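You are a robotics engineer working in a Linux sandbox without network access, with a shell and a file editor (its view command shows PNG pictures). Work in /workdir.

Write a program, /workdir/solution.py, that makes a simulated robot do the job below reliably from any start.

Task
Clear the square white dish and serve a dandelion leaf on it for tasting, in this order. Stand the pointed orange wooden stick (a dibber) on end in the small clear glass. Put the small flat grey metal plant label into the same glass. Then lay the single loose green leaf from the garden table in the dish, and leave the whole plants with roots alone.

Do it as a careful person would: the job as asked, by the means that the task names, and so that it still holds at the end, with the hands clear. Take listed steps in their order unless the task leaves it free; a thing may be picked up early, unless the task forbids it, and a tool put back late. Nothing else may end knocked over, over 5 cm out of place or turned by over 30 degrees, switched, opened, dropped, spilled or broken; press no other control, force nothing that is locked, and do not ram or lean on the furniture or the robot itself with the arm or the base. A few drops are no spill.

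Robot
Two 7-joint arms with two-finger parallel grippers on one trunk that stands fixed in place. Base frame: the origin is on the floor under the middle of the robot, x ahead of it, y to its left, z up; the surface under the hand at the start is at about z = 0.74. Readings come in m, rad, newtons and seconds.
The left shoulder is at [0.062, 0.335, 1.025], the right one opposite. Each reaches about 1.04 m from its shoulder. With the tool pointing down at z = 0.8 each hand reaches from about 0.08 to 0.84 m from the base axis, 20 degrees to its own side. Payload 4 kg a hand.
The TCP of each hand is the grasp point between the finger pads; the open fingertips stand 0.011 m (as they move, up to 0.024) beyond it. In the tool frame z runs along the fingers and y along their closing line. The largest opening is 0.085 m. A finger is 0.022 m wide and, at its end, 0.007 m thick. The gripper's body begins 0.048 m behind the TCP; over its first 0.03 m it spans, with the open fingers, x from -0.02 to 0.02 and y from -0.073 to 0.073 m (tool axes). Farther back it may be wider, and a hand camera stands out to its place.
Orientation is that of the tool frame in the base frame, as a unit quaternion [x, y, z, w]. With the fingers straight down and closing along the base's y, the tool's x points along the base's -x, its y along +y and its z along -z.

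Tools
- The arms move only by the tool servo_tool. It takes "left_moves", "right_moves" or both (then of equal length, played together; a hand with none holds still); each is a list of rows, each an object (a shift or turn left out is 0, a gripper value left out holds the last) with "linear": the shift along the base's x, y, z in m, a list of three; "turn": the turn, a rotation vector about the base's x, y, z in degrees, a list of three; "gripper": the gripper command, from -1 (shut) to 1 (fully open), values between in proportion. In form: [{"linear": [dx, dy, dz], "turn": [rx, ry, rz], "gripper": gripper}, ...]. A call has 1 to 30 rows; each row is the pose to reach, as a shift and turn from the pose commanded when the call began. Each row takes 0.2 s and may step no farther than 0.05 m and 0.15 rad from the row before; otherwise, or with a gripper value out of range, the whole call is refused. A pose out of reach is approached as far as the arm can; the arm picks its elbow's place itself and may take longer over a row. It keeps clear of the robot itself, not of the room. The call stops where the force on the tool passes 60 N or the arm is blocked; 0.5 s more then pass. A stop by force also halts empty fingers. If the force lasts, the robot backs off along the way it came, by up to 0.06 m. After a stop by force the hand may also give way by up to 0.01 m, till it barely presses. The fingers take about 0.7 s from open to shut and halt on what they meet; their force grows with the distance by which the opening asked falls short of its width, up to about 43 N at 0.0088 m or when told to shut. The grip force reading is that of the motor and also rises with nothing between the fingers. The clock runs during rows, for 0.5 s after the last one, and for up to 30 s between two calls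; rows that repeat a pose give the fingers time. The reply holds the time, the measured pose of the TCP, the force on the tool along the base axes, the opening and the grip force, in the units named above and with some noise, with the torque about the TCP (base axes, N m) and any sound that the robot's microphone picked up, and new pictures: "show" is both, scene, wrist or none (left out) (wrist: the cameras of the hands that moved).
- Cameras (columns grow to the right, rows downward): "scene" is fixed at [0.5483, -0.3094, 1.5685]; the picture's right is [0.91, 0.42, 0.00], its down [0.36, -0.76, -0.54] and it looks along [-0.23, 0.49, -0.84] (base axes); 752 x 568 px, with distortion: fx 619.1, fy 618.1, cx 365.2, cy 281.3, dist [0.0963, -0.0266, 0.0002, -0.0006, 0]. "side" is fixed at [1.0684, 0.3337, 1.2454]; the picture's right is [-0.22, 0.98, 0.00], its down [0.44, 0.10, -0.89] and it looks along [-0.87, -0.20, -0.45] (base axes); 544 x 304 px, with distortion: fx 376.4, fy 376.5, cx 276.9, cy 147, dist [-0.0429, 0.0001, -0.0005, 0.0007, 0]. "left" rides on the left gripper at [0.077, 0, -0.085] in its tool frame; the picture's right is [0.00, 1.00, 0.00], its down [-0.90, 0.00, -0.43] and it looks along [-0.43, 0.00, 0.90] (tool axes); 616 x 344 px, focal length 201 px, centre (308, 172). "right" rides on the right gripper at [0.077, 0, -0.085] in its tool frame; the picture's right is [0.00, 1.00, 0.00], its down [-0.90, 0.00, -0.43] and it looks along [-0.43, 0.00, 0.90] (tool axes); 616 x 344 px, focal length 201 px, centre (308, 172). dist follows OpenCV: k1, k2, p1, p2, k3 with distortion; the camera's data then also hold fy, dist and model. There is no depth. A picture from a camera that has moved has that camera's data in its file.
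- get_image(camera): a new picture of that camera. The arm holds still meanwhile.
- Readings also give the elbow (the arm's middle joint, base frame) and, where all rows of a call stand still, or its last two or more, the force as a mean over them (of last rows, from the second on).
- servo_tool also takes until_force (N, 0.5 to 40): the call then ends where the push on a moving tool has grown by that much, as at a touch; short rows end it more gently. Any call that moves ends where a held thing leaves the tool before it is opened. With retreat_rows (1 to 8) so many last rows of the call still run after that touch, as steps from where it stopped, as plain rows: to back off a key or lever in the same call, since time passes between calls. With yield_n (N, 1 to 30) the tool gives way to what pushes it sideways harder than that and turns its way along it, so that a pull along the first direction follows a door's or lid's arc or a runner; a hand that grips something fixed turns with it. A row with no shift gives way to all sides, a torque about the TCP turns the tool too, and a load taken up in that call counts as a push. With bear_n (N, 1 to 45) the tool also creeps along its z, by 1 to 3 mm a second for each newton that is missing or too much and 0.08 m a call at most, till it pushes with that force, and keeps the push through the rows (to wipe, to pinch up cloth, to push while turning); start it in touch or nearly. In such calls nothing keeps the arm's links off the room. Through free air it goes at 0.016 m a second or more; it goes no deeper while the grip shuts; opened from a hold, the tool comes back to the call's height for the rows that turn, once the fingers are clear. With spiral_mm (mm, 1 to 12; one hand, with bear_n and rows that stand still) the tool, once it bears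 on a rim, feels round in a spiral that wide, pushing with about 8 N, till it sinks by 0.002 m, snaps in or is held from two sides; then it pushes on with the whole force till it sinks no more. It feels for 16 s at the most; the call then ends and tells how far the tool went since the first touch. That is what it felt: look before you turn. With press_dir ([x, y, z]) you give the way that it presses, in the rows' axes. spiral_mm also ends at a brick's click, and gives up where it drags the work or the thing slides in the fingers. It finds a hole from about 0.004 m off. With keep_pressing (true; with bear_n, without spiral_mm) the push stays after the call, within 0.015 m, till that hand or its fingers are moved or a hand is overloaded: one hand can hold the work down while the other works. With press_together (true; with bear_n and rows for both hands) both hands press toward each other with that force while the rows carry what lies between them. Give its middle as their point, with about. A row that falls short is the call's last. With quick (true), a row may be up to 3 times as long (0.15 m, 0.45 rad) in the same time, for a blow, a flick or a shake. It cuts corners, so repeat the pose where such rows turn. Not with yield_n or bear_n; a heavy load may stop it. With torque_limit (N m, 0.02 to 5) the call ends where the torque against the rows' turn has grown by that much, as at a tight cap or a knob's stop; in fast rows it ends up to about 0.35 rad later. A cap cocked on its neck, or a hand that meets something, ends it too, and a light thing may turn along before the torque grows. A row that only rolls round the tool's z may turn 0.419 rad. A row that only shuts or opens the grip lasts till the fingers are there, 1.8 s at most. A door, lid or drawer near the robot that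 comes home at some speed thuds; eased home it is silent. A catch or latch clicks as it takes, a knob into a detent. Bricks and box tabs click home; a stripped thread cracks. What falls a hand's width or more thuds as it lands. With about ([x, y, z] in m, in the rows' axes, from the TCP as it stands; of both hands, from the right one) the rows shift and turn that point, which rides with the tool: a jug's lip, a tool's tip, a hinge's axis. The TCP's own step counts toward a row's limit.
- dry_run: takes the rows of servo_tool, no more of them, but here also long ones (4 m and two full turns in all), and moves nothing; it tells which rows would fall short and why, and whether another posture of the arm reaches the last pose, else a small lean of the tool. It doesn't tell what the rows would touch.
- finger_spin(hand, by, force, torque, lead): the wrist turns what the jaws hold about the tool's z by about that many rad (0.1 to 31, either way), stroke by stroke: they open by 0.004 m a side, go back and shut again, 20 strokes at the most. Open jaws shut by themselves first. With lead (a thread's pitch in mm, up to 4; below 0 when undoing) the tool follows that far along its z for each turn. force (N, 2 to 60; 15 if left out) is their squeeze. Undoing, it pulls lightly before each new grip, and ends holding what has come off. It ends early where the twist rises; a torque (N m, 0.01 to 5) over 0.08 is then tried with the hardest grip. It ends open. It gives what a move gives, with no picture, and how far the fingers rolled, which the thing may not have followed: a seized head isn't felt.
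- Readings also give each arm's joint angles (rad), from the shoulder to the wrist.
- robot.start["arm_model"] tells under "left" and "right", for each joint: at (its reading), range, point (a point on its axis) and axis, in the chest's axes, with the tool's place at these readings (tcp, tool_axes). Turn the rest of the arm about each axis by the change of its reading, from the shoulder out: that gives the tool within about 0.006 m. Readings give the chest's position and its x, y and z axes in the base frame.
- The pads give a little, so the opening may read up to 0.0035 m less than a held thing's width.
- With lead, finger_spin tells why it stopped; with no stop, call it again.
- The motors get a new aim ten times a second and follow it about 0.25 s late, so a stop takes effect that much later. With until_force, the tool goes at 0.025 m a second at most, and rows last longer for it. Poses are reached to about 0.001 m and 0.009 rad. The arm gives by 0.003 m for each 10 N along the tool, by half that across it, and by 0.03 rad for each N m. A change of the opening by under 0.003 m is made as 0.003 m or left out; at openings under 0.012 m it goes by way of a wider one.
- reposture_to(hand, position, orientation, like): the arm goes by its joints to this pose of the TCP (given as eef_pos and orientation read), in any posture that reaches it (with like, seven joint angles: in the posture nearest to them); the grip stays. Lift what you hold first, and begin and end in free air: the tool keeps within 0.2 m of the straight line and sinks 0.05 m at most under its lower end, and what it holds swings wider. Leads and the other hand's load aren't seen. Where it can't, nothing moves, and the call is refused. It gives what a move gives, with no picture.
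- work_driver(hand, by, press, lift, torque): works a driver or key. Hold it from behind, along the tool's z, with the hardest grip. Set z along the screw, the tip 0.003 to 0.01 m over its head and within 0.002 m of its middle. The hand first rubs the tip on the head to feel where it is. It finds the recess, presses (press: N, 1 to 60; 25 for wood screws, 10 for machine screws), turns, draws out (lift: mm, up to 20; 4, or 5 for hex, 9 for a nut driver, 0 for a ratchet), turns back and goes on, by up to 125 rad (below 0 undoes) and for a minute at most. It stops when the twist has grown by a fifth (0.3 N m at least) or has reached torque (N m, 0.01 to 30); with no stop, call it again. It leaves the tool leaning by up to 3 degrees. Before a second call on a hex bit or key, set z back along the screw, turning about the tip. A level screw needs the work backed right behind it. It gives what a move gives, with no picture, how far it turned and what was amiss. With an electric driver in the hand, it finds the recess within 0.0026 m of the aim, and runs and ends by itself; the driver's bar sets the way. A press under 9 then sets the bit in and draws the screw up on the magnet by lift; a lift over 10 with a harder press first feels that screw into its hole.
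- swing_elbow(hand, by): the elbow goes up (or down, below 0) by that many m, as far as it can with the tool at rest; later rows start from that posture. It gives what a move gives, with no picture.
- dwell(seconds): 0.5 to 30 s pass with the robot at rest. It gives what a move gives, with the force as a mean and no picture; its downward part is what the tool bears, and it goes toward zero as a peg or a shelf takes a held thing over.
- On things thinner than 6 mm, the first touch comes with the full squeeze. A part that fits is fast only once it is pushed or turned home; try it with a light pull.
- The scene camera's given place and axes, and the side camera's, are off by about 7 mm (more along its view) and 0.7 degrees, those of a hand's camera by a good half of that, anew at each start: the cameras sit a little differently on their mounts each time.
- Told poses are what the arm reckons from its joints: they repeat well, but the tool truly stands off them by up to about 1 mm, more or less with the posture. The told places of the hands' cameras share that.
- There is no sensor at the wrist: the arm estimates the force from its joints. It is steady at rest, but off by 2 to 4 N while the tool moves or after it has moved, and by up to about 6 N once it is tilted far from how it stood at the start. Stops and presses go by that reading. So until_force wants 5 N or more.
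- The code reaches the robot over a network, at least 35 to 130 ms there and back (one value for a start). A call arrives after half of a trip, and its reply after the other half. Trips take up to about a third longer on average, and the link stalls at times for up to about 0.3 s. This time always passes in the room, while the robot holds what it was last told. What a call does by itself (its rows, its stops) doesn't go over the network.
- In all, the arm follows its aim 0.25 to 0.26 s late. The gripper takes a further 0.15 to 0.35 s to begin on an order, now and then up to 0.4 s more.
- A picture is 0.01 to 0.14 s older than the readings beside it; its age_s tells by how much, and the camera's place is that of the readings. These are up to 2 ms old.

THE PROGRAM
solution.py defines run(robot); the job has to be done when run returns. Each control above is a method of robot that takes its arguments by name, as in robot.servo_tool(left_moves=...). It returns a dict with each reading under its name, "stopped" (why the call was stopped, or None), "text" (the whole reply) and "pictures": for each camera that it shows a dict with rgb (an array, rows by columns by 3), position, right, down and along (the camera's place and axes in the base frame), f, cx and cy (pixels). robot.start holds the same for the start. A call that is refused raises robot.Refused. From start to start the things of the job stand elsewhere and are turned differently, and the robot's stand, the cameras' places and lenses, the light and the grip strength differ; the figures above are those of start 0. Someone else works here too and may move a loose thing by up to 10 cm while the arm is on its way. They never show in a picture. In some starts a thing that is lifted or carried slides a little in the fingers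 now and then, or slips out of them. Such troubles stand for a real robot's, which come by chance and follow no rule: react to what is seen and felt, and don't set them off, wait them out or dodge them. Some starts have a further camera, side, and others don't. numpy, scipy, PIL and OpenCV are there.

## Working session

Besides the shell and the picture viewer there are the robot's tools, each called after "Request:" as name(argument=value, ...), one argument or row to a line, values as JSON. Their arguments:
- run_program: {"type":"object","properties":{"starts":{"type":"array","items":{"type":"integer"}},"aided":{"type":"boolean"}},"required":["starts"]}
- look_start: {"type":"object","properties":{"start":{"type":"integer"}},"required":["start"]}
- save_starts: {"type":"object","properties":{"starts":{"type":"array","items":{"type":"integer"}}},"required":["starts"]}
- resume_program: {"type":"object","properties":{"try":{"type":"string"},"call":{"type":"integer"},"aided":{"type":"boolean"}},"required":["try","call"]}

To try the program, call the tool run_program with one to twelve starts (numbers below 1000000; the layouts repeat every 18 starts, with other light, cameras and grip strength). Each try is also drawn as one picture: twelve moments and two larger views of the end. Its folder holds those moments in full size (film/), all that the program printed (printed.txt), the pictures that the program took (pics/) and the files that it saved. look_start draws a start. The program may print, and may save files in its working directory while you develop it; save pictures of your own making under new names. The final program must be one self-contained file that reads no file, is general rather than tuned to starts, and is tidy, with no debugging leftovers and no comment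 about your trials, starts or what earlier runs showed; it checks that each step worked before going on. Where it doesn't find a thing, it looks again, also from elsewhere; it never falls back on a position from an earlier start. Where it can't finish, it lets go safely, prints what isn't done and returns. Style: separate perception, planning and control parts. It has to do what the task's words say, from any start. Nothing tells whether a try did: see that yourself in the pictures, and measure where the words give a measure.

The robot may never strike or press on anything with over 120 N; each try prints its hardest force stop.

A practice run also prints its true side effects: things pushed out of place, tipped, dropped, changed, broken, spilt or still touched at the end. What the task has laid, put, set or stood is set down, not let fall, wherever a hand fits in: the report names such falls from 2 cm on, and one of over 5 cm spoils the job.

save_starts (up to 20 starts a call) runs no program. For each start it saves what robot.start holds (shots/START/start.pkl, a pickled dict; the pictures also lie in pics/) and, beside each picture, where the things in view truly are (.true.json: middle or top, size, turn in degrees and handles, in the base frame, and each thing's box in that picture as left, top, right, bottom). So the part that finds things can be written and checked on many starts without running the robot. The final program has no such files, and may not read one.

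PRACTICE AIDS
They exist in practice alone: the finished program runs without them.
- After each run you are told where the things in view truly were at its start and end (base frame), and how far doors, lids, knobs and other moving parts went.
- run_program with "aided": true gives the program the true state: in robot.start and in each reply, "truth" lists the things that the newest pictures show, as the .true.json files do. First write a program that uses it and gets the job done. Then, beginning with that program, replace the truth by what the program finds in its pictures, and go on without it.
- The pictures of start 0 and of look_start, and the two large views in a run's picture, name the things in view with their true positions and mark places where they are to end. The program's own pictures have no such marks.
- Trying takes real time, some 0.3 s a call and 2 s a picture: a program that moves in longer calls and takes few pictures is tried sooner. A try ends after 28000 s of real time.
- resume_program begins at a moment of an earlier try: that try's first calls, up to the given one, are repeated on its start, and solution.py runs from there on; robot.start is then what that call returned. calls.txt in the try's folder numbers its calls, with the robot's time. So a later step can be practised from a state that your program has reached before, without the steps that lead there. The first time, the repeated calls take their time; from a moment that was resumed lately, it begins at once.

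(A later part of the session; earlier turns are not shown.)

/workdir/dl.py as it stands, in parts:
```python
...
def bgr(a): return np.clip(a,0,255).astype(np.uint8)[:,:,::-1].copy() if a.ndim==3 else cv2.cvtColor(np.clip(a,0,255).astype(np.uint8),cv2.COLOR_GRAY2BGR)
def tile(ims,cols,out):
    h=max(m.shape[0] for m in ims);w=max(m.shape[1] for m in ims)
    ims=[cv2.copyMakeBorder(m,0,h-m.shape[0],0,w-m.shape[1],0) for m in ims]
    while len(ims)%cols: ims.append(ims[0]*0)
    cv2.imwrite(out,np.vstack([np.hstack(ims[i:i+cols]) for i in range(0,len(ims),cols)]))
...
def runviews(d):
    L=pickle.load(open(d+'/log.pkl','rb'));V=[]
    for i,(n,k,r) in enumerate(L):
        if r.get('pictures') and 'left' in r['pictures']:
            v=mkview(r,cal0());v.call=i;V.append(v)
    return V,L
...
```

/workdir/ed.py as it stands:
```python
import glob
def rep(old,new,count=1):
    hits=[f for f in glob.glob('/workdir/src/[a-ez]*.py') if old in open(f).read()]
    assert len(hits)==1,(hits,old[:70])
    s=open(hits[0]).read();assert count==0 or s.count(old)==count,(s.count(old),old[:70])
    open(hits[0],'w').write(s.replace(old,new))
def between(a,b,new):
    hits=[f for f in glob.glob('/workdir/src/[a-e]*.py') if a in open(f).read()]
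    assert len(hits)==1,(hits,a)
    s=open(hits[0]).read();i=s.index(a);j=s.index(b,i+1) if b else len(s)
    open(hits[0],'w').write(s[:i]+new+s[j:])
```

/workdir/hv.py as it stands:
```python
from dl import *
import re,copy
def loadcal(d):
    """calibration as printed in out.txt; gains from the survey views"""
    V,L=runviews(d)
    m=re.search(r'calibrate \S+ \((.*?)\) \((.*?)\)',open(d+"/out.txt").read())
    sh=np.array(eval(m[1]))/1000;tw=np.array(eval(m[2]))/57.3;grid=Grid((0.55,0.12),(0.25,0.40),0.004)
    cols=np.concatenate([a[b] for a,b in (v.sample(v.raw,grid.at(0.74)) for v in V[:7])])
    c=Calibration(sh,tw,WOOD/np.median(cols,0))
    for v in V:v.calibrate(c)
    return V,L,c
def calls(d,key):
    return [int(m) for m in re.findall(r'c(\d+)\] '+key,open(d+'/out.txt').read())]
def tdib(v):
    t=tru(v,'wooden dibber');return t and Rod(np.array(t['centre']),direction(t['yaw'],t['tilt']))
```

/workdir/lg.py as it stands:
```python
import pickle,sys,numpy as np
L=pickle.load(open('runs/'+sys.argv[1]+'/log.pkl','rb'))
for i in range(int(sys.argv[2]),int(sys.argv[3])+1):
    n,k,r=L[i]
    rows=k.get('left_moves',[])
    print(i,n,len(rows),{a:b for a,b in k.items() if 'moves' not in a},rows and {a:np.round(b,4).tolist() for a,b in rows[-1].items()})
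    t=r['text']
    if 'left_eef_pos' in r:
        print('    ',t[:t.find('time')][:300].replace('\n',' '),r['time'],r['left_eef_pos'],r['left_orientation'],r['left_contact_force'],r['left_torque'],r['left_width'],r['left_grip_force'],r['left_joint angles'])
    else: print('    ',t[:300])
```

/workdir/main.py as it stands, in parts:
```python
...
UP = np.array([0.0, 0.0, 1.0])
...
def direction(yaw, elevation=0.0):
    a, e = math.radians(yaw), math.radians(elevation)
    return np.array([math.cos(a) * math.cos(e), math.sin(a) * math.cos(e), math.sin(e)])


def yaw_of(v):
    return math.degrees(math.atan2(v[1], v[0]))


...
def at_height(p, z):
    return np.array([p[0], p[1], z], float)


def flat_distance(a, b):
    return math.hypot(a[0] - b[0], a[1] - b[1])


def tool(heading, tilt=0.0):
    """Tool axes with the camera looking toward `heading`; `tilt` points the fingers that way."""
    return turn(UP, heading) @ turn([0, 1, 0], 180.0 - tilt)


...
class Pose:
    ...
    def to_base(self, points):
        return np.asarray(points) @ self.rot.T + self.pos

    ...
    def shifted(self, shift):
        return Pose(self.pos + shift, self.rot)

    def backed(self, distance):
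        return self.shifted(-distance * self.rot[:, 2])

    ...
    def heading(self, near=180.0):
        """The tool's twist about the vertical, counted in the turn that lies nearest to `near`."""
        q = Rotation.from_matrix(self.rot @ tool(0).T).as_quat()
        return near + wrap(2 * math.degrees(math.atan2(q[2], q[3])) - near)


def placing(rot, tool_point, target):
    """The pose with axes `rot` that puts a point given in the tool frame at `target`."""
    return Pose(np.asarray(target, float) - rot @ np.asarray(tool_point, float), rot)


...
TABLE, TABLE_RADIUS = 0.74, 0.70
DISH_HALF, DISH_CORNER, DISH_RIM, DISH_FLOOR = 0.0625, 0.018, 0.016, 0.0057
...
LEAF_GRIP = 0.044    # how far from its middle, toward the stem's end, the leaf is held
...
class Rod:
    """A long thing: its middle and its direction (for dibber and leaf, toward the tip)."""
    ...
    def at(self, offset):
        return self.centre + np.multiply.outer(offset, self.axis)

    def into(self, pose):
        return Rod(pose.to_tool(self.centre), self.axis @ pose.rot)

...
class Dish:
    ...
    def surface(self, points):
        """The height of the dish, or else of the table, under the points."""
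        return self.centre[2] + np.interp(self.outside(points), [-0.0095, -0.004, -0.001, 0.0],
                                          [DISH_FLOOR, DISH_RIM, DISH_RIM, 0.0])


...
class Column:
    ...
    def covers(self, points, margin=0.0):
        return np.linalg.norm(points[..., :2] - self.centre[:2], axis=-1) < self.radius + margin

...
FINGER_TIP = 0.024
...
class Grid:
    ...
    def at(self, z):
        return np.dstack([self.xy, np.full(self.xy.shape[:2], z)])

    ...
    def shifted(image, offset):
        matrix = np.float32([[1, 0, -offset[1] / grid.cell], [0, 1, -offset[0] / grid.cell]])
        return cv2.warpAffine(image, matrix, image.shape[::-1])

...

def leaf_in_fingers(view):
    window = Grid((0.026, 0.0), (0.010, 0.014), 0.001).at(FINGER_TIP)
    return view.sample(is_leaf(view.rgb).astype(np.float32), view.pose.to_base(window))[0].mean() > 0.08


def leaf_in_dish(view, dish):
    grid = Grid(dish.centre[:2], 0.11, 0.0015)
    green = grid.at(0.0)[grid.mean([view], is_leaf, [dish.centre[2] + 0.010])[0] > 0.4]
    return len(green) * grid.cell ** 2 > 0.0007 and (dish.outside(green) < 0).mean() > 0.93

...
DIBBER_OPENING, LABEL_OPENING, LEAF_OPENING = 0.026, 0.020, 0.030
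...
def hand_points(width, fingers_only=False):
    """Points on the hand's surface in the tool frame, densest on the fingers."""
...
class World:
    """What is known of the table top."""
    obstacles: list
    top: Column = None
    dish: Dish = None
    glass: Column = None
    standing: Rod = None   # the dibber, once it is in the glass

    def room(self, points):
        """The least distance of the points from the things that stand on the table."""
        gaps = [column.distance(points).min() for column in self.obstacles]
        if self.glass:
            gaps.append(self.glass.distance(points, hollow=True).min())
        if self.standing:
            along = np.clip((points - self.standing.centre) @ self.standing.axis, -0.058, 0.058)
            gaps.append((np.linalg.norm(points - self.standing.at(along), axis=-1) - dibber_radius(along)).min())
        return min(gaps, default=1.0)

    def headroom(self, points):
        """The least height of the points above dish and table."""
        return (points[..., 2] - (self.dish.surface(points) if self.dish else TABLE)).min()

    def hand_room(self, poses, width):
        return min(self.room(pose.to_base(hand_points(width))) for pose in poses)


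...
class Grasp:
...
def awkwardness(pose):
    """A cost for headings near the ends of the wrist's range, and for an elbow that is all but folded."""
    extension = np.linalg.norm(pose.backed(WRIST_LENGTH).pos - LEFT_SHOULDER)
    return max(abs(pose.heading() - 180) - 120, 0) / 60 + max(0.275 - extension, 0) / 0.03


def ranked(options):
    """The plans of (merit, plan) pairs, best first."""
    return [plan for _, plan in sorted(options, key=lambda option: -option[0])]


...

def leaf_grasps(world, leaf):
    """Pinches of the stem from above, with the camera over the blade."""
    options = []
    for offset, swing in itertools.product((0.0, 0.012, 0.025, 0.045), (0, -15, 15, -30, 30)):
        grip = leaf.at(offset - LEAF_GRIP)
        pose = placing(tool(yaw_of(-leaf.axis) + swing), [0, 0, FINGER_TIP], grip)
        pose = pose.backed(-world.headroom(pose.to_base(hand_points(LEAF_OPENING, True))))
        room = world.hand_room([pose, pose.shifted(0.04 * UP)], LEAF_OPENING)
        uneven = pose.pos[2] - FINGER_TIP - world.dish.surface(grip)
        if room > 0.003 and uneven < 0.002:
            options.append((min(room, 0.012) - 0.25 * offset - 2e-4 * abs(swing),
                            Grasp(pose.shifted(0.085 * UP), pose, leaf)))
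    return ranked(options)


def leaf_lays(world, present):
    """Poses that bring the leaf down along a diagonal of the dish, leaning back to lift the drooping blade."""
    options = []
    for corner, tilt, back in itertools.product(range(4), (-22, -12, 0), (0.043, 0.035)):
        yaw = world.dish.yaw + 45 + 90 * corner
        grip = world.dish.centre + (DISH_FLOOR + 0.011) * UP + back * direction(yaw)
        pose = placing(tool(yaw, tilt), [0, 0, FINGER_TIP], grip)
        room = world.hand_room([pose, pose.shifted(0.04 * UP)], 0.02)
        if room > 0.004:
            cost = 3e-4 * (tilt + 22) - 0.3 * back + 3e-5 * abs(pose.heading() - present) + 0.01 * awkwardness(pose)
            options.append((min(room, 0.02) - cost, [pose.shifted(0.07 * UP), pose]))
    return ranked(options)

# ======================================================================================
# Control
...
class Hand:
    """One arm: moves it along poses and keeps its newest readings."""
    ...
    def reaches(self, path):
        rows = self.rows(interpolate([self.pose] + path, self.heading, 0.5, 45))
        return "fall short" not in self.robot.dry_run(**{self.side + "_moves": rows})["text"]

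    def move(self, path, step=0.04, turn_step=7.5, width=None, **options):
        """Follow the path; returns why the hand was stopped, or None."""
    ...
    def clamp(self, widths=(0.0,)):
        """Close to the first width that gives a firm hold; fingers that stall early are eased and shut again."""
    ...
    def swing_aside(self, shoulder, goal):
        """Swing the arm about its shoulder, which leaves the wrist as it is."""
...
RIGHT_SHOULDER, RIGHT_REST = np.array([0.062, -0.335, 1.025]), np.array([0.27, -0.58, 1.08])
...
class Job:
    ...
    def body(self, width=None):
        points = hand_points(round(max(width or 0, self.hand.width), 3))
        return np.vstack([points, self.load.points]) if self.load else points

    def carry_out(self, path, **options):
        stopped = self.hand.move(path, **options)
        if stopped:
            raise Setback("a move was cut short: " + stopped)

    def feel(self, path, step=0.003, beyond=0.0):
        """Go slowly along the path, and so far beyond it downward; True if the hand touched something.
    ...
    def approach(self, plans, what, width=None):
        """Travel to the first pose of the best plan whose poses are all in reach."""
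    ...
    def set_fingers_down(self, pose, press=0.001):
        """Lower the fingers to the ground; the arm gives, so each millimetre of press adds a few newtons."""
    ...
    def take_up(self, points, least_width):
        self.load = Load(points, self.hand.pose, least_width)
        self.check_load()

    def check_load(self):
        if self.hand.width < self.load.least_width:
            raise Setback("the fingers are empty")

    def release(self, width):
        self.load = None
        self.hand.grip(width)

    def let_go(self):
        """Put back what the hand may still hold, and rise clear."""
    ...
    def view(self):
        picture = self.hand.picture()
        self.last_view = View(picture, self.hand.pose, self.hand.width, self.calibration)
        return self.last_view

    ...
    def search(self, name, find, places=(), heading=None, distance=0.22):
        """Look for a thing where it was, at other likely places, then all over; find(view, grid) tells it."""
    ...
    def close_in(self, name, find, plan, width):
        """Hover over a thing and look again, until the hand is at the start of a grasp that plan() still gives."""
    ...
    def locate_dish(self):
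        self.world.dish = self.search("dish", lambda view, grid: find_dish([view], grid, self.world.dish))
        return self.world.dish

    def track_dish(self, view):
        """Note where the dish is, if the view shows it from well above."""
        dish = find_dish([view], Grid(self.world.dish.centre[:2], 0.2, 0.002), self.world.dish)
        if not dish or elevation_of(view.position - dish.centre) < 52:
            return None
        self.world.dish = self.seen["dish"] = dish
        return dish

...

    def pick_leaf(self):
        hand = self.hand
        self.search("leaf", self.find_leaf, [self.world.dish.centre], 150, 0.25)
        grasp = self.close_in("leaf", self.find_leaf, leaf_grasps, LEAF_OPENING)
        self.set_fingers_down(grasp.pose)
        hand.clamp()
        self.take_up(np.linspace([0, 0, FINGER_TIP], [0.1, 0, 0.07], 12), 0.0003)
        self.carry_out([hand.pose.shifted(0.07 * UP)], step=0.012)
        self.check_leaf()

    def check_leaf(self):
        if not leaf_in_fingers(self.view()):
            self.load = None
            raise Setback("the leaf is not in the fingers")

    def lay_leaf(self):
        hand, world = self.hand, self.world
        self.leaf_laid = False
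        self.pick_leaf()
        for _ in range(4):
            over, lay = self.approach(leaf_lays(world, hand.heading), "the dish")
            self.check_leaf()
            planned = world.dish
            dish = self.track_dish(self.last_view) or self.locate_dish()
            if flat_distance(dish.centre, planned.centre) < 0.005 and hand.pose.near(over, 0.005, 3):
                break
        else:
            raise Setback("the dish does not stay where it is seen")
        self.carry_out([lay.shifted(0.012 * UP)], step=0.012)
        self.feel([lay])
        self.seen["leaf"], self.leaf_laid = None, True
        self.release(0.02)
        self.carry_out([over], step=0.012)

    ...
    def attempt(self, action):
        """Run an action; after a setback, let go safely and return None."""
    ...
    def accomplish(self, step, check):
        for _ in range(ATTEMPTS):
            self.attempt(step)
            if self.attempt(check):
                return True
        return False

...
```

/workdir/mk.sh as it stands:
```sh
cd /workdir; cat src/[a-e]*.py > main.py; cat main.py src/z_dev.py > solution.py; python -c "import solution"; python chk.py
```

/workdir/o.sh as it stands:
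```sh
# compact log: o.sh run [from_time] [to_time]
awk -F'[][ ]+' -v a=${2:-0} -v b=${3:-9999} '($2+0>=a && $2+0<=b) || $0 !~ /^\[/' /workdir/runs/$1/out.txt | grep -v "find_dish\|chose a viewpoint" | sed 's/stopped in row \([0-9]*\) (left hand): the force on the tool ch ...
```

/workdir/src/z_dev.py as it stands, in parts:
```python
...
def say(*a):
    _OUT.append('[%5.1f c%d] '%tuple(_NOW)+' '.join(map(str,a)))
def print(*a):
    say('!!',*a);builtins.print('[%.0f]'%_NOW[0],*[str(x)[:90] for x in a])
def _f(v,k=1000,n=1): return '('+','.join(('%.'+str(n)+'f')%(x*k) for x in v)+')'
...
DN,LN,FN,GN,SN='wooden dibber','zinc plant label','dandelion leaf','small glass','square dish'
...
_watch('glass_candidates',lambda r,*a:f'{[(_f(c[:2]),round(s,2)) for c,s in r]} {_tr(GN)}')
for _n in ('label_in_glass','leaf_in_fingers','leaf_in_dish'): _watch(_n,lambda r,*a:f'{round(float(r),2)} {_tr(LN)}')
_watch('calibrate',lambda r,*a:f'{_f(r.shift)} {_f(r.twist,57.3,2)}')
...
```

View /workdir/m.png

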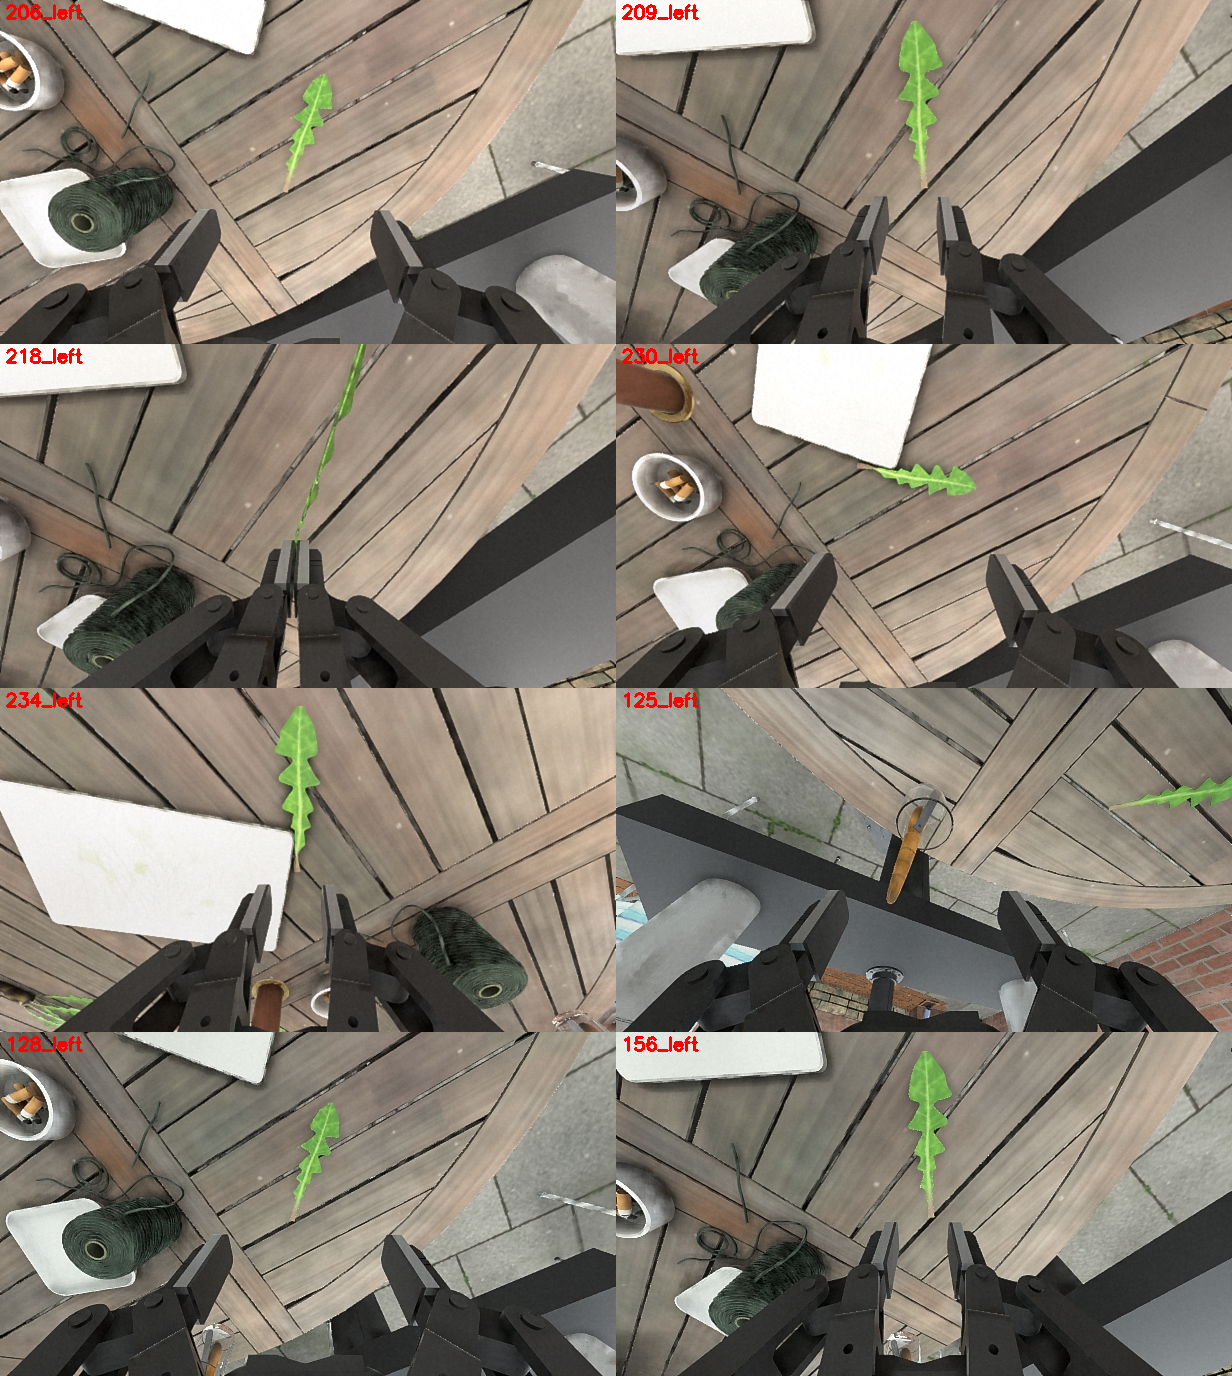

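```bash
cd /workdir && cat dl.py; grep -h "leaf_in_fingers" runs/*/out.txt | awk '{print $(NF)}' | sort | uniq -c; grep "leaf_in_fingers.* 0\.0" runs/*/out.txt | cut -c1-100; echo; for f in runs/*/out.txt; do awk -v f=$f '/chose the leaf/{l=1} l&&/!!/{print f, substr($0,1,130)}' $f; done | grep -v 057_start224 | head -40; echo; echo widths when shut; grep -h "servo" runs/*/out.txt | awk '{for(i=1;i<=NF;i++) if($i=="w" && $(i+1)<0.0025) print $(i+1)}' | sort | uniq -c
```

```text
"""dev helpers"""
import glob,pickle,time,sys
src=''.join(open(f).read() for f in sorted(glob.glob('/workdir/src/[abc]*.py')))
exec(compile(src,'main','exec'))
np.set_printoptions(precision=4,suppress=True,linewidth=160)
def cal0(): return Calibration(np.zeros(3),np.zeros(3),np.ones(3))
def mkview(r,cal):
    v=View(r['pictures']['left'],Pose(np.array(r['left_eef_pos']),Rotation.from_quat(r['left_orientation']).as_matrix()),r['left_width'],cal)
    v.tag=r.get('tag');v.truth=r.get('truth',[]);v.r=r;return v
def survey(d):
    L=pickle.load(open(d+'/log.pkl','rb'));T={}
    for r in L:
        for t in r.get('truth',[]):
            if 'top' not in t:T[t['name']]=t
    return [mkview(r,cal0()) for r in L],T
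DIRS=sorted(glob.glob('/workdir/runs/01[45]_*'),key=lambda d:int(d.split('start')[1]))
def bgr(a): return np.clip(a,0,255).astype(np.uint8)[:,:,::-1].copy() if a.ndim==3 else cv2.cvtColor(np.clip(a,0,255).astype(np.uint8),cv2.COLOR_GRAY2BGR)
def tile(ims,cols,out):
    h=max(m.shape[0] for m in ims);w=max(m.shape[1] for m in ims)
    ims=[cv2.copyMakeBorder(m,0,h-m.shape[0],0,w-m.shape[1],0) for m in ims]
    while len(ims)%cols: ims.append(ims[0]*0)
    cv2.imwrite(out,np.vstack([np.hstack(ims[i:i+cols]) for i in range(0,len(ims),cols)]))
def calsurvey(d):
    V,T=survey(d);q=pickle.load(open("/workdir/cal.pkl","rb"))[d];c=Calibration(q[0],q[1],q[3])
    for v in V:v.calibrate(c)
    return V,T,c
def runviews(d):
    L=pickle.load(open(d+'/log.pkl','rb'));V=[]
    for i,(n,k,r) in enumerate(L):
        if r.get('pictures') and 'left' in r['pictures']:
            v=mkview(r,cal0());v.call=i;V.append(v)
    return V,L
def tru(v,name):
    for t in v.truth:
        if t['name']==name and 'top' not in t:return t
      2 0.0
      8 1
     95 1.0
      2 159
      2 165
      4 47
      2 54
      3 59
      2 71
      2 72
      2 73
      2 77
      2 80
      2 89
runs/022_start36/out.txt:[177.1 c104] leaf_in_fingers 0.0s 1.0 | T (356,224,774) 106.0 71 
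runs/022_start36/out.txt:[181.6 c107] leaf_in_fingers 0.0s 1.0 | T (356,224,774) 106.0 71 
runs/022_start39/out.txt:[201.9 c134] leaf_in_fingers 0.0s 1.0 | T (537,395,771) -56.0 77 
runs/022_start39/out.txt:[206.2 c137] leaf_in_fingers 0.0s 1.0 | T (537,395,771) -56.0 77 
runs/023_start37/out.txt:[154.3 c96] leaf_in_fingers 0.0s 1.0 | T (502,200,751) 153.0 159 
runs/023_start37/out.txt:[158.5 c99] leaf_in_fingers 0.0s 1.0 | T (502,200,751) 153.0 159 
runs/023_start38/out.txt:[248.9 c153] leaf_in_fingers 0.0s 1.0 | T (465,419,771) -86.0 80 
runs/023_start38/out.txt:[253.2 c156] leaf_in_fingers 0.0s 1.0 | T (465,419,771) -86.0 80 
runs/023_start41/out.txt:[154.7 c93] leaf_in_fingers 0.0s 1.0 | T (514,171,747) -22.0 1 
runs/023_start41/out.txt:[184.5 c110] leaf_in_fingers 0.0s 1.0 | T (514,171,747) -22.0 1 
runs/023_start41/out.txt:[213.8 c130] leaf_in_fingers 0.0s 1.0 | T (514,171,747) -22.0 1 
runs/023_start41/out.txt:[239.3 c147] leaf_in_fingers 0.0s 1.0 | T (514,171,747) -22.0 1 
runs/023_start41/out.txt:[268.7 c167] leaf_in_fingers 0.0s 1.0 | T (514,171,747) -22.0 1 
runs/023_start41/out.txt:[299.1 c187] leaf_in_fingers 0.0s 1.0 | T (514,171,747) -22.0 1 
runs/023_start43/out.txt:[169.7 c98] leaf_in_fingers 0.0s 1.0 | T (465,171,747) -26.0 1 
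runs/023_start43/out.txt:[173.9 c101] leaf_in_fingers 0.0s 1.0 | T (465,171,747) -26.0 1 
runs/023_start45/out.txt:[181.6 c110] leaf_in_fingers 0.0s 1.0 | T (317,120,787) -14.0 54 
runs/023_start45/out.txt:[186.0 c113] leaf_in_fingers 0.0s 1.0 | T (317,120,787) -14.0 54 
runs/023_start47/out.txt:[176.3 c105] leaf_in_fingers 0.0s 1.0 | T (343,33,772) 23.0 73 
runs/023_start47/out.txt:[180.7 c108] leaf_in_fingers 0.0s 1.0 | T (343,33,772) 23.0 73 
runs/023_start50/out.txt:[170.2 c103] leaf_in_fingers 0.0s 1.0 | T (471,174,753) 130.0 165 
runs/023_start50/out.txt:[174.5 c106] leaf_in_fingers 0.0s 1.0 | T (471,174,753) 130.0 165 
runs/025_start37/out.txt:[217.2 c130] leaf_in_fingers 0.0s 1.0 | T (397,254,770) -71.0 47 
runs/025_start37/out.txt:[221.5 c133] leaf_in_fingers 0.0s 1.0 | T (397,254,770) -71.0 47 
runs/025_start38/out.txt:[203.7 c123] leaf_in_fingers 0.0s 1.0 | T (467,417,770) -93.0 47 
runs/025_start38/out.txt:[208.0 c126] leaf_in_fingers 0.0s 1.0 | T (467,417,770) -93.0 47 
runs/025_start40/out.txt:[176.4 c104] leaf_in_fingers 0.0s 1.0 | T (313,56,777) -18.0 72 
runs/025_start40/out.txt:[180.8 c107] leaf_in_fingers 0.0s 1.0 | T (313,56,777) -18.0 72 
runs/025_start41/out.txt:[253.6 c155] leaf_in_fingers 0.0s 1.0 | T (517,425,774) -73.0 59 
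runs/025_start41/out.txt:[257.8 c158] leaf_in_fingers 0.0s 1.0 | T (517,425,774) -73.0 59 
runs/025_start41/out.txt:[264.1 c164] leaf_in_fingers 0.0s 1.0 | T (517,425,774) -73.0 59 
runs/025_start50/out.txt:[179.2 c106] leaf_in_fingers 0.0s 1.0 | T (654,197,772) -91.0 89 
runs/025_start50/out.txt:[183.5 c109] leaf_in_fingers 0.0s 1.0 | T (654,197,772) -91.0 89 
runs/027_start109/out.txt:[190.9 c106] leaf_in_fingers 0.0s 1.0 
runs/027_start109/out.txt:[195.3 c109] leaf_in_fingers 0.0s 1.0 
runs/027_start111/out.txt:[181.6 c101] leaf_in_fingers 0.0s 1.0 
runs/027_start111/out.txt:[186.1 c104] leaf_in_fingers 0.0s 1.0 
runs/027_start113/out.txt:[178.3 c102] leaf_in_fingers 0.0s 1.0 
runs/027_start113/out.txt:[182.6 c105] leaf_in_fingers 0.0s 1.0 
runs/027_start114/out.txt:[188.0 c107] leaf_in_fingers 0.0s 1.0 
runs/027_start114/out.txt:[192.5 c110] leaf_in_fingers 0.0s 1.0 
runs/027_start116/out.txt:[226.6 c131] leaf_in_fingers 0.0s 1.0 
runs/027_start116/out.txt:[230.9 c134] leaf_in_fingers 0.0s 1.0 
runs/027_start122/out.txt:[199.8 c111] leaf_in_fingers 0.0s 1.0 
runs/027_start122/out.txt:[204.3 c114] leaf_in_fingers 0.0s 1.0 
runs/027_start123/out.txt:[189.8 c104] leaf_in_fingers 0.0s 1.0 
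runs/027_start123/out.txt:[194.3 c107] leaf_in_fingers 0.0s 1.0 
runs/027_start123/out.txt:[224.1 c129] leaf_in_fingers 0.0s 1.0 
runs/027_start123/out.txt:[228.8 c132] leaf_in_fingers 0.0s 1.0 
runs/027_start125/out.txt:[177.4 c102] leaf_in_fingers 0.0s 1.0 
runs/027_start125/out.txt:[181.8 c105] leaf_in_fingers 0.0s 1.0 
runs/028_start108/out.txt:[168.1 c101] leaf_in_fingers 0.0s 1.0 
runs/028_start108/out.txt:[172.3 c104] leaf_in_fingers 0.0s 1.0 
runs/028_start110/out.txt:[175.6 c107] leaf_in_fingers 0.0s 1.0 
runs/028_start110/out.txt:[179.8 c110] leaf_in_fingers 0.0s 1.0 
runs/028_start112/out.txt:[186.3 c107] leaf_in_fingers 0.0s 1.0 
runs/028_start112/out.txt:[190.8 c110] leaf_in_fingers 0.0s 1.0 
runs/028_start115/out.txt:[190.9 c116] leaf_in_fingers 0.0s 1.0 
runs/028_start115/out.txt:[195.3 c119] leaf_in_fingers 0.0s 1.0 
runs/028_start118/out.txt:[177.6 c101] leaf_in_fingers 0.0s 1.0 
runs/028_start118/out.txt:[182.0 c104] leaf_in_fingers 0.0s 1.0 
runs/028_start119/out.txt:[177.1 c101] leaf_in_fingers 0.0s 1.0 
runs/028_start119/out.txt:[181.4 c104] leaf_in_fingers 0.0s 1.0 
runs/028_start120/out.txt:[180.1 c101] leaf_in_fingers 0.0s 1.0 
runs/028_start120/out.txt:[184.6 c104] leaf_in_fingers 0.0s 1.0 
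runs/028_start121/out.txt:[179.1 c102] leaf_in_fingers 0.0s 1.0 
runs/028_start121/out.txt:[183.3 c105] leaf_in_fingers 0.0s 1.0 
runs/028_start124/out.txt:[182.1 c103] leaf_in_fingers 0.0s 1.0 
runs/028_start124/out.txt:[186.4 c106] leaf_in_fingers 0.0s 1.0 
runs/036_start200/out.txt:[220.2 c128] leaf_in_fingers 0.0s 1.0 
runs/036_start200/out.txt:[224.7 c131] leaf_in_fingers 0.0s 0.0 
runs/036_start200/out.txt:[253.9 c151] leaf_in_fingers 0.0s 1.0 
runs/036_start200/out.txt:[257.1 c154] leaf_in_fingers 0.0s 1.0 
runs/036_start201/out.txt:[211.8 c124] leaf_in_fingers 0.0s 1.0 
runs/036_start201/out.txt:[216.1 c127] leaf_in_fingers 0.0s 1.0 
runs/036_start202/out.txt:[226.3 c124] leaf_in_fingers 0.0s 1.0 
runs/036_start202/out.txt:[230.8 c127] leaf_in_fingers 0.0s 1.0 
runs/036_start203/out.txt:[193.0 c104] leaf_in_fingers 0.0s 1.0 
runs/036_start203/out.txt:[197.3 c107] leaf_in_fingers 0.0s 1.0 
runs/036_start204/out.txt:[190.3 c104] leaf_in_fingers 0.0s 1.0 
runs/036_start204/out.txt:[194.6 c107] leaf_in_fingers 0.0s 1.0 
runs/036_start205/out.txt:[229.5 c144] leaf_in_fingers 0.0s 1.0 
runs/036_start205/out.txt:[233.8 c147] leaf_in_fingers 0.0s 1.0 
runs/036_start206/out.txt:[511.6 c339] leaf_in_fingers 0.0s 1.0 
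runs/036_start206/out.txt:[515.9 c342] leaf_in_fingers 0.0s 1.0 
runs/036_start207/out.txt:[233.4 c133] leaf_in_fingers 0.0s 1.0 
runs/036_start207/out.txt:[237.7 c136] leaf_in_fingers 0.0s 1.0 
runs/036_start208/out.txt:[194.6 c103] leaf_in_fingers 0.0s 1.0 
runs/036_start208/out.txt:[199.0 c106] leaf_in_fingers 0.0s 1.0 
runs/036_start209/out.txt:[186.0 c102] leaf_in_fingers 0.0s 1.0 
runs/036_start209/out.txt:[190.3 c105] leaf_in_fingers 0.0s 1.0 
runs/036_start210/out.txt:[229.8 c129] leaf_in_fingers 0.0s 1.0 
runs/036_start210/out.txt:[234.3 c132] leaf_in_fingers 0.0s 1.0 
runs/036_start211/out.txt:[181.0 c102] leaf_in_fingers 0.0s 1.0 
runs/036_start211/out.txt:[185.3 c105] leaf_in_fingers 0.0s 1.0 
runs/053_start212/out.txt:[200.4 c118] leaf_in_fingers 0.0s 1.0 
runs/053_start212/out.txt:[204.8 c121] leaf_in_fingers 0.0s 1.0 
runs/053_start213/out.txt:[339.2 c200] leaf_in_fingers 0.0s 1.0 
runs/053_start213/out.txt:[343.4 c203] leaf_in_fingers 0.0s 1.0 
runs/053_start214/out.txt:[241.8 c148] leaf_in_fingers 0.0s 1.0 
runs/053_start214/out.txt:[246.2 c151] leaf_in_fingers 0.0s 1.0 
runs/053_start215/out.txt:[237.4 c147] leaf_in_fingers 0.0s 1.0 
runs/053_start215/out.txt:[241.8 c150] leaf_in_fingers 0.0s 1.0 
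runs/053_start216/out.txt:[199.9 c121] leaf_in_fingers 0.0s 1.0 
runs/053_start216/out.txt:[204.1 c124] leaf_in_fingers 0.0s 1.0 
runs/053_start217/out.txt:[195.8 c117] leaf_in_fingers 0.0s 1.0 
runs/053_start217/out.txt:[200.2 c120] leaf_in_fingers 0.0s 1.0 
runs/053_start218/out.txt:[271.7 c160] leaf_in_fingers 0.0s 1.0 
runs/053_start218/out.txt:[276.1 c163] leaf_in_fingers 0.0s 1.0 
runs/053_start219/out.txt:[201.7 c118] leaf_in_fingers 0.0s 1.0 
runs/053_start219/out.txt:[205.9 c121] leaf_in_fingers 0.0s 1.0 
runs/053_start220/out.txt:[188.4 c116] leaf_in_fingers 0.0s 1.0 
runs/053_start220/out.txt:[192.7 c119] leaf_in_fingers 0.0s 1.0 
runs/057_start221/out.txt:[201.8 c117] leaf_in_fingers 0.0s 1.0 
runs/057_start221/out.txt:[206.2 c120] leaf_in_fingers 0.0s 1.0 
runs/057_start222/out.txt:[196.3 c116] leaf_in_fingers 0.0s 1.0 
runs/057_start222/out.txt:[200.6 c119] leaf_in_fingers 0.0s 1.0 
runs/057_start223/out.txt:[213.7 c123] leaf_in_fingers 0.0s 1.0 
runs/057_start223/out.txt:[218.1 c126] leaf_in_fingers 0.0s 1.0 
runs/057_start224/out.txt:[301.4 c186] leaf_in_fingers 0.0s 0.0 
runs/057_start225/out.txt:[266.4 c156] leaf_in_fingers 0.0s 1.0 
runs/057_start225/out.txt:[270.8 c159] leaf_in_fingers 0.0s 1.0 
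runs/057_start226/out.txt:[195.5 c116] leaf_in_fingers 0.0s 1.0 
runs/057_start226/out.txt:[199.7 c119] leaf_in_fingers 0.0s 1.0 
runs/057_start227/out.txt:[197.2 c116] leaf_in_fingers 0.0s 1.0 
runs/057_start227/out.txt:[201.5 c119] leaf_in_fingers 0.0s 1.0 
runs/057_start228/out.txt:[190.7 c116] leaf_in_fingers 0.0s 1.0 
runs/057_start228/out.txt:[195.0 c119] leaf_in_fingers 0.0s 1.0 
runs/057_start229/out.txt:[223.6 c138] leaf_in_fingers 0.0s 1.0 
runs/057_start229/out.txt:[227.8 c141] leaf_in_fingers 0.0s 1.0 

runs/022_start36/out.txt [193.7 c115] !! The job is done.
runs/022_start39/out.txt [218.1 c145] !! The job is done.
runs/023_start37/out.txt [170.0 c107] !! The job is done.
runs/023_start38/out.txt [264.5 c164] !! The job is done.
runs/023_start41/out.txt [154.7 c93] !! there is no clear way to the dish
runs/023_start41/out.txt [184.5 c110] !! there is no clear way to the dish
runs/023_start41/out.txt [213.8 c130] !! there is no clear way to the dish
runs/023_start41/out.txt [239.3 c147] !! there is no clear way to the dish
runs/023_start41/out.txt [268.7 c167] !! there is no clear way to the dish
runs/023_start41/out.txt [299.1 c187] !! there is no clear way to the dish
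runs/023_start41/out.txt [312.4 c196] !! Not done: lay the leaf in the dish
runs/023_start43/out.txt [185.2 c109] !! The job is done.
runs/023_start45/out.txt [197.6 c121] !! The job is done.
runs/023_start47/out.txt [193.1 c116] !! The job is done.
runs/023_start50/out.txt [186.0 c114] !! The job is done.
runs/025_start37/out.txt [233.0 c141] !! The job is done.
runs/025_start38/out.txt [219.6 c134] !! The job is done.
runs/025_start40/out.txt [192.4 c115] !! The job is done.
runs/025_start41/out.txt [275.3 c172] !! The job is done.
runs/025_start50/out.txt [195.0 c117] !! The job is done.
runs/027_start109/out.txt [207.5 c117] !! The job is done.
runs/027_start111/out.txt [197.8 c112] !! The job is done.
runs/027_start113/out.txt [194.3 c113] !! The job is done.
runs/027_start114/out.txt [204.6 c118] !! The job is done.
runs/027_start116/out.txt [242.8 c142] !! The job is done.
runs/027_start122/out.txt [216.1 c122] !! The job is done.
runs/027_start123/out.txt [240.3 c140] !! The job is done.
runs/027_start125/out.txt [193.5 c113] !! The job is done.
runs/028_start108/out.txt [183.6 c112] !! The job is done.
runs/028_start110/out.txt [191.6 c118] !! The job is done.
runs/028_start112/out.txt [203.3 c118] !! The job is done.
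runs/028_start115/out.txt [207.0 c127] !! The job is done.
runs/028_start118/out.txt [194.0 c112] !! The job is done.
runs/028_start119/out.txt [192.9 c112] !! The job is done.
runs/028_start120/out.txt [196.6 c112] !! The job is done.
runs/028_start121/out.txt [194.7 c113] !! The job is done.
runs/028_start124/out.txt [198.0 c114] !! The job is done.
runs/036_start200/out.txt [224.7 c131] !! the leaf is not in the fingers
runs/036_start200/out.txt [268.9 c162] !! The job is done.
runs/036_start201/out.txt [227.4 c135] !! The job is done.

widths when shut
     55 0.0
      2 0.001
     15 0.0011
     23 0.0012
     21 0.0013
     13 0.0014
     20 0.0015
     29 0.0016
     10 0.0017
      1 0.0019
      2 0.0022
```

```bash
cd /workdir && sh o.sh 036_start200 212 270 | cut -c1-150; python lg.py 036_start200 129 132 | cut -c1-260; cat > t28.py <<'EOF'
from hv import *
ims=[]
for d in sorted(glob.glob('runs/036*')+glob.glob('runs/053*')+glob.glob('runs/057*')):
    V,L=runviews(d);cs=calls(d,'leaf_in_fingers')
    for c in cs[1:2] or cs[:1]:
        v=next(v for v in V if v.call==c);m=bgr(v.raw[0:230,225:395]);cv2.putText(m,d[-3:]+' %.1f'%(v.width*1e3),(2,14),0,0.5,(0,0,255),2);ims.append(m)
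tile(ims,10,'m.png')
EOF
python t28.py
```

```text
[213.9 c124]    servo (445.5,-138.3,763.5) w 0.0295 gf 0.0 F [-0.7, 0.4, 0.3] TOUCH
[217.3 c126]    servo (445.5,-139.2,764.1) w 0.0015 gf 43.6 F [-1.4, 0.3, 3.7] 
[220.2 c128] leaf_in_fingers 1.0 
[220.2 c128] leaf_lays 12
[223.8 c130] chose the dish (504.0,186.3,779.0) h116 z(0.16,-0.34,-0.93) room 86.5
[224.7 c131] leaf_in_fingers 0.0 
[224.7 c131] !! the leaf is not in the fingers
[226.5 c132]    servo (503.8,186.1,849.1) w 0.0088 gf 0.1 F [0.6, 1.1, -0.7] 
[235.7 c139] find_leaf None 
[239.5 c142] find_leaf (512.1,146.4,742.0) yaw -67.2 el 0.0 
[239.5 c142] leaf_grasps 7
[242.7 c144] chose the leaf (504.7,164.0,769.7) h128 z(-0.00,0.00,-1.00) room 40.1
[243.5 c145] find_leaf (511.4,148.8,742.0) yaw -67.5 el 0.0 
[243.5 c145] leaf_grasps 7
[247.8 c147]    servo (504.7,166.1,770.8) w 0.0304 gf 0.2 F [-0.6, 1.0, 1.6] TOUCH
[251.0 c149]    servo (505.0,167.0,771.1) w 0.0015 gf 44.3 F [0.9, 1.0, 2.9] 
[253.9 c151] leaf_in_fingers 1.0 
[253.9 c151] leaf_lays 12
[256.3 c153] chose the dish (503.9,188.0,779.0) h116 z(0.17,-0.34,-0.93) room 87.5
[257.1 c154] leaf_in_fingers 1.0 
[260.7 c156]    servo (504.7,188.3,779.5) w 0.0015 gf 43.5 F [1.0, 2.0, -1.1] 
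[262.5 c157]    servo (504.7,188.3,779.5) w 0.0196 gf 0.0 F [0.9, 2.1, -1.0] 
[267.1 c161] leaf_in_dish 1.0 
[268.9 c162] !! The job is done.
129 dry_run 4 {} {'linear': [0.0583, 0.3247, -0.0535], 'turn': [-18.6756, -11.8127, -13.0503]}
     every row is in reach
130 servo_tool 14 {} {'linear': [0.0583, 0.3247, 0.0165], 'turn': [-18.6756, -11.8127, -13.0503]}
      223.8 [0.5038, 0.1863, 0.8492] [0.832, -0.521, 0.163, 0.101] [0.5, 1.1, -0.7] [-0.14, 0.05, -0.12] 0.0013 43.9 [-0.113, 0.545, -0.288, 1.983, -0.407, 0.452, 1.353]
131 servo_tool 1 {'show': 'wrist'} {}
      224.7 [0.5037, 0.1861, 0.849] [0.832, -0.521, 0.163, 0.101] [0.5, 1.1, -0.7] [-0.14, 0.04, -0.11] 0.0013 43.9 [-0.112, 0.545, -0.288, 1.983, -0.407, 0.452, 1.351]
132 servo_tool 4 {} {'gripper': -0.7812}
      226.5 [0.5038, 0.1861, 0.8491] [0.832, -0.521, 0.163, 0.101] [0.6, 1.1, -0.7] [-0.15, 0.07, -0.17] 0.0088 0.1 [-0.112, 0.545, -0.288, 1.983, -0.407, 0.452, 1.351]
```

View /workdir/m.png

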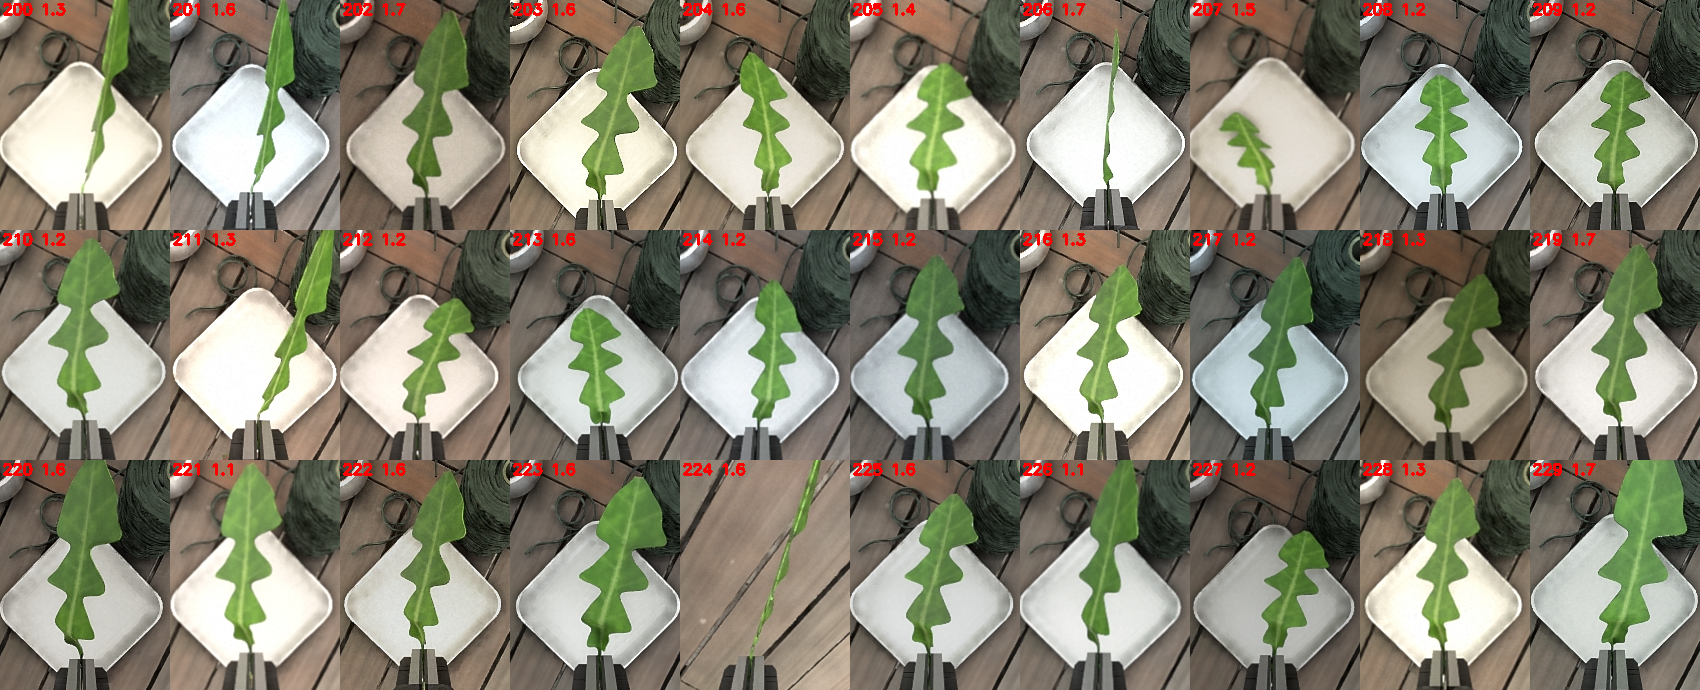

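```bash
cd /workdir && cat > e1.py <<'EOF'
from ed import *
between('def leaf_in_fingers(view):','def leaf_in_dish','')
between('def leaf_grasps(world, leaf):',None,'''def leaf_grasps(world, leaf):
    """Pinches of the stem from above, with the camera over the blade, and not where one has just failed."""
    options = []
    for offset, swing in itertools.product((0.0, 0.012, 0.025, 0.045), (0, -15, 15, -30, 30)):
        grip = leaf.at(offset - LEAF_GRIP)
        pose = placing(tool(yaw_of(-leaf.axis) + swing), [0, 0, FINGER_TIP], grip)
        pose = pose.backed(-world.headroom(pose.to_base(hand_points(LEAF_OPENING, True))))
        room = world.hand_room([pose, pose.shifted(0.04 * UP)], LEAF_OPENING)
        uneven = pose.pos[2] - FINGER_TIP - world.dish.surface(grip)
        if room > 0.003 and uneven < 0.002:
            failures = sum(flat_distance(grip, place) < 0.015 for place in world.failed_pinches)
            options.append((min(room, 0.012) - 0.25 * offset - 2e-4 * abs(swing) - 0.03 * failures,
                            Grasp(pose.shifted(0.115 * UP), pose, leaf)))
    return ranked(options)


def leaf_lays(world, held, present):
    """Poses that bring the leaf down along a diagonal of the dish, leaning back to lift the drooping blade."""
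    options = []
    for corner, tilt, ahead in itertools.product(range(4), (-22, -12, 0), (0.001, 0.009)):
        yaw = world.dish.yaw + 45 + 90 * corner
        grip = world.dish.centre + (DISH_FLOOR + 0.011) * UP + (min(held.centre[0], LEAF_GRIP) - ahead) * direction(yaw)
        pose = placing(tool(yaw, tilt), [0, 0, FINGER_TIP], grip)
        room = world.hand_room([pose, pose.shifted(0.04 * UP)], 0.02)
        if room > 0.004:
            cost = 3e-4 * (tilt + 22) + 0.3 * ahead + 3e-5 * abs(pose.heading() - present) + 0.01 * awkwardness(pose)
            options.append((min(room, 0.02) - cost, [pose.shifted(0.07 * UP), pose]))
    return ranked(options)
''')
rep('''    standing: Rod = None   # the dibber, once it is in the glass
''','''    standing: Rod = None   # the dibber, once it is in the glass
    failed_pinches: tuple = ()
''')
between('    def pick_leaf(self):','            planned = world.dish','''    def pick_leaf(self):
        hand, world = self.hand, self.world
        self.search("leaf", self.find_leaf, [world.dish.centre], 150, 0.25)
        grasp = self.close_in("leaf", self.find_leaf, leaf_grasps, LEAF_OPENING)
        try:
            self.set_fingers_down(grasp.pose)
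            hand.clamp()
            self.take_up(np.linspace([0, 0, FINGER_TIP], [0.1, 0, 0.07], 12), 0.0005)
        except Setback:
            world.failed_pinches += (grasp.pose.pos,)
            raise
        self.carry_out([hand.pose.shifted(0.07 * UP)], step=0.012)
        self.check_load()
        return grasp.thing.into(grasp.pose)

    def lay_leaf(self):
        hand, world = self.hand, self.world
        self.leaf_laid = False
        held = self.pick_leaf()
        for _ in range(4):
            over, lay = self.approach(leaf_lays(world, held, hand.heading), "the dish")
            self.check_load()
''')
rep("dish = self.track_dish(self.last_view) or self.locate_dish()","dish = self.track_dish(self.view()) or self.locate_dish()")
rep("for _n in ('label_in_glass','leaf_in_fingers','leaf_in_dish')","for _n in ('label_in_glass','leaf_in_dish')")
EOF
python e1.py && sh mk.sh && cat > xl1.py <<'EOF'
def run(robot):
    import random
    job=Job(robot);hand=job.hand;out=open('trials.txt','w');rnd=random.Random(int(1e4*robot.start['left_eef_pos'][0]))
    Hand(robot, "right").swing_aside(RIGHT_SHOULDER, RIGHT_REST)
    job.accomplish(job.survey, lambda: job.world.glass)
    job.accomplish(job.stand_dibber,job.dibber_is_in)
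    where='start';w=job.world;dish=w.dish;home=job.seen['leaf'].centre.copy()
    for trial in range(N):
        o=[];ok=False;t0=hand.reply['time']
        for _ in range(6):
            try:job.lay_leaf();o.append('laid')
            except Setback as s:
                o.append('slip' if 'left the tool' in str(s) else '<'+str(s)[:50]+'>');say('!!',s);job.let_go()
                if 'nowhere' in str(s):break
            ok=job.attempt(job.leaf_is_in)
            if ok:break
        t=_T.get(FN)
        builtins.print('%.0f'%t0,where,'ok' if ok else 'FAILED',*o,t and _f(np.array(t['centre'])-dish.centre,n=0),file=out,flush=True)
        if not ok or trial==N-1:break
        held=None
        for _ in range(4):
            held=job.attempt(job.pick_leaf)
            if held:break
            builtins.print('  pick from dish failed',file=out,flush=True)
        if not held:break
        for _ in range(400):
            kind=rnd.choice(['board','moved','moved','rim'])
            if kind=='board':c=home+[0.076+rnd.uniform(-.02,.01),-0.012+rnd.uniform(-.03,.03),0];y=51+rnd.uniform(-15,15)
            elif kind=='moved':c=home+rnd.uniform(0.03,0.1)*direction(rnd.uniform(0,360));y=128+rnd.uniform(-90,90)
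            else:c=dish.centre+rnd.uniform(0.03,0.09)*direction(rnd.uniform(0,360));y=rnd.uniform(20,340)
            g=c+held.centre[0]*direction(y);p=placing(tool(y,-22),[0,0,FINGER_TIP],at_height(g,TABLE+(0.024 if kind=='rim' else 0.016)))
            P=Rod(at_height(c,TABLE+0.01),direction(y)).at(np.linspace(-.07,.07,15))
            if w.room(p.to_base(job.body(0.02)))>0.012 and w.room(P)>0.015 and w.top.covers(P,-0.03).all() and hand.reaches([p]):break
        where='%s(%.0f,%.0f,%.0f)'%(kind,c[0]*1e3,c[1]*1e3,y);say('=== put',where)
        try:
            job.approach([[p.shifted(0.07*UP),p]],'put');job.carry_out([p.shifted(0.012*UP)],step=0.012);job.feel([p])
        except Setback as s: where+='*';job.let_go()
        job.release(0.02);hand.move([hand.pose.shifted(0.07*UP)],step=0.012)
        job.seen['leaf']=Rod(c,direction(y+180));w.failed_pinches=()
N=8
EOF
cat main.py xl1.py src/z_dev.py > solution.py; python -c "import solution"
```

```text
unused: [] []
long: []
```

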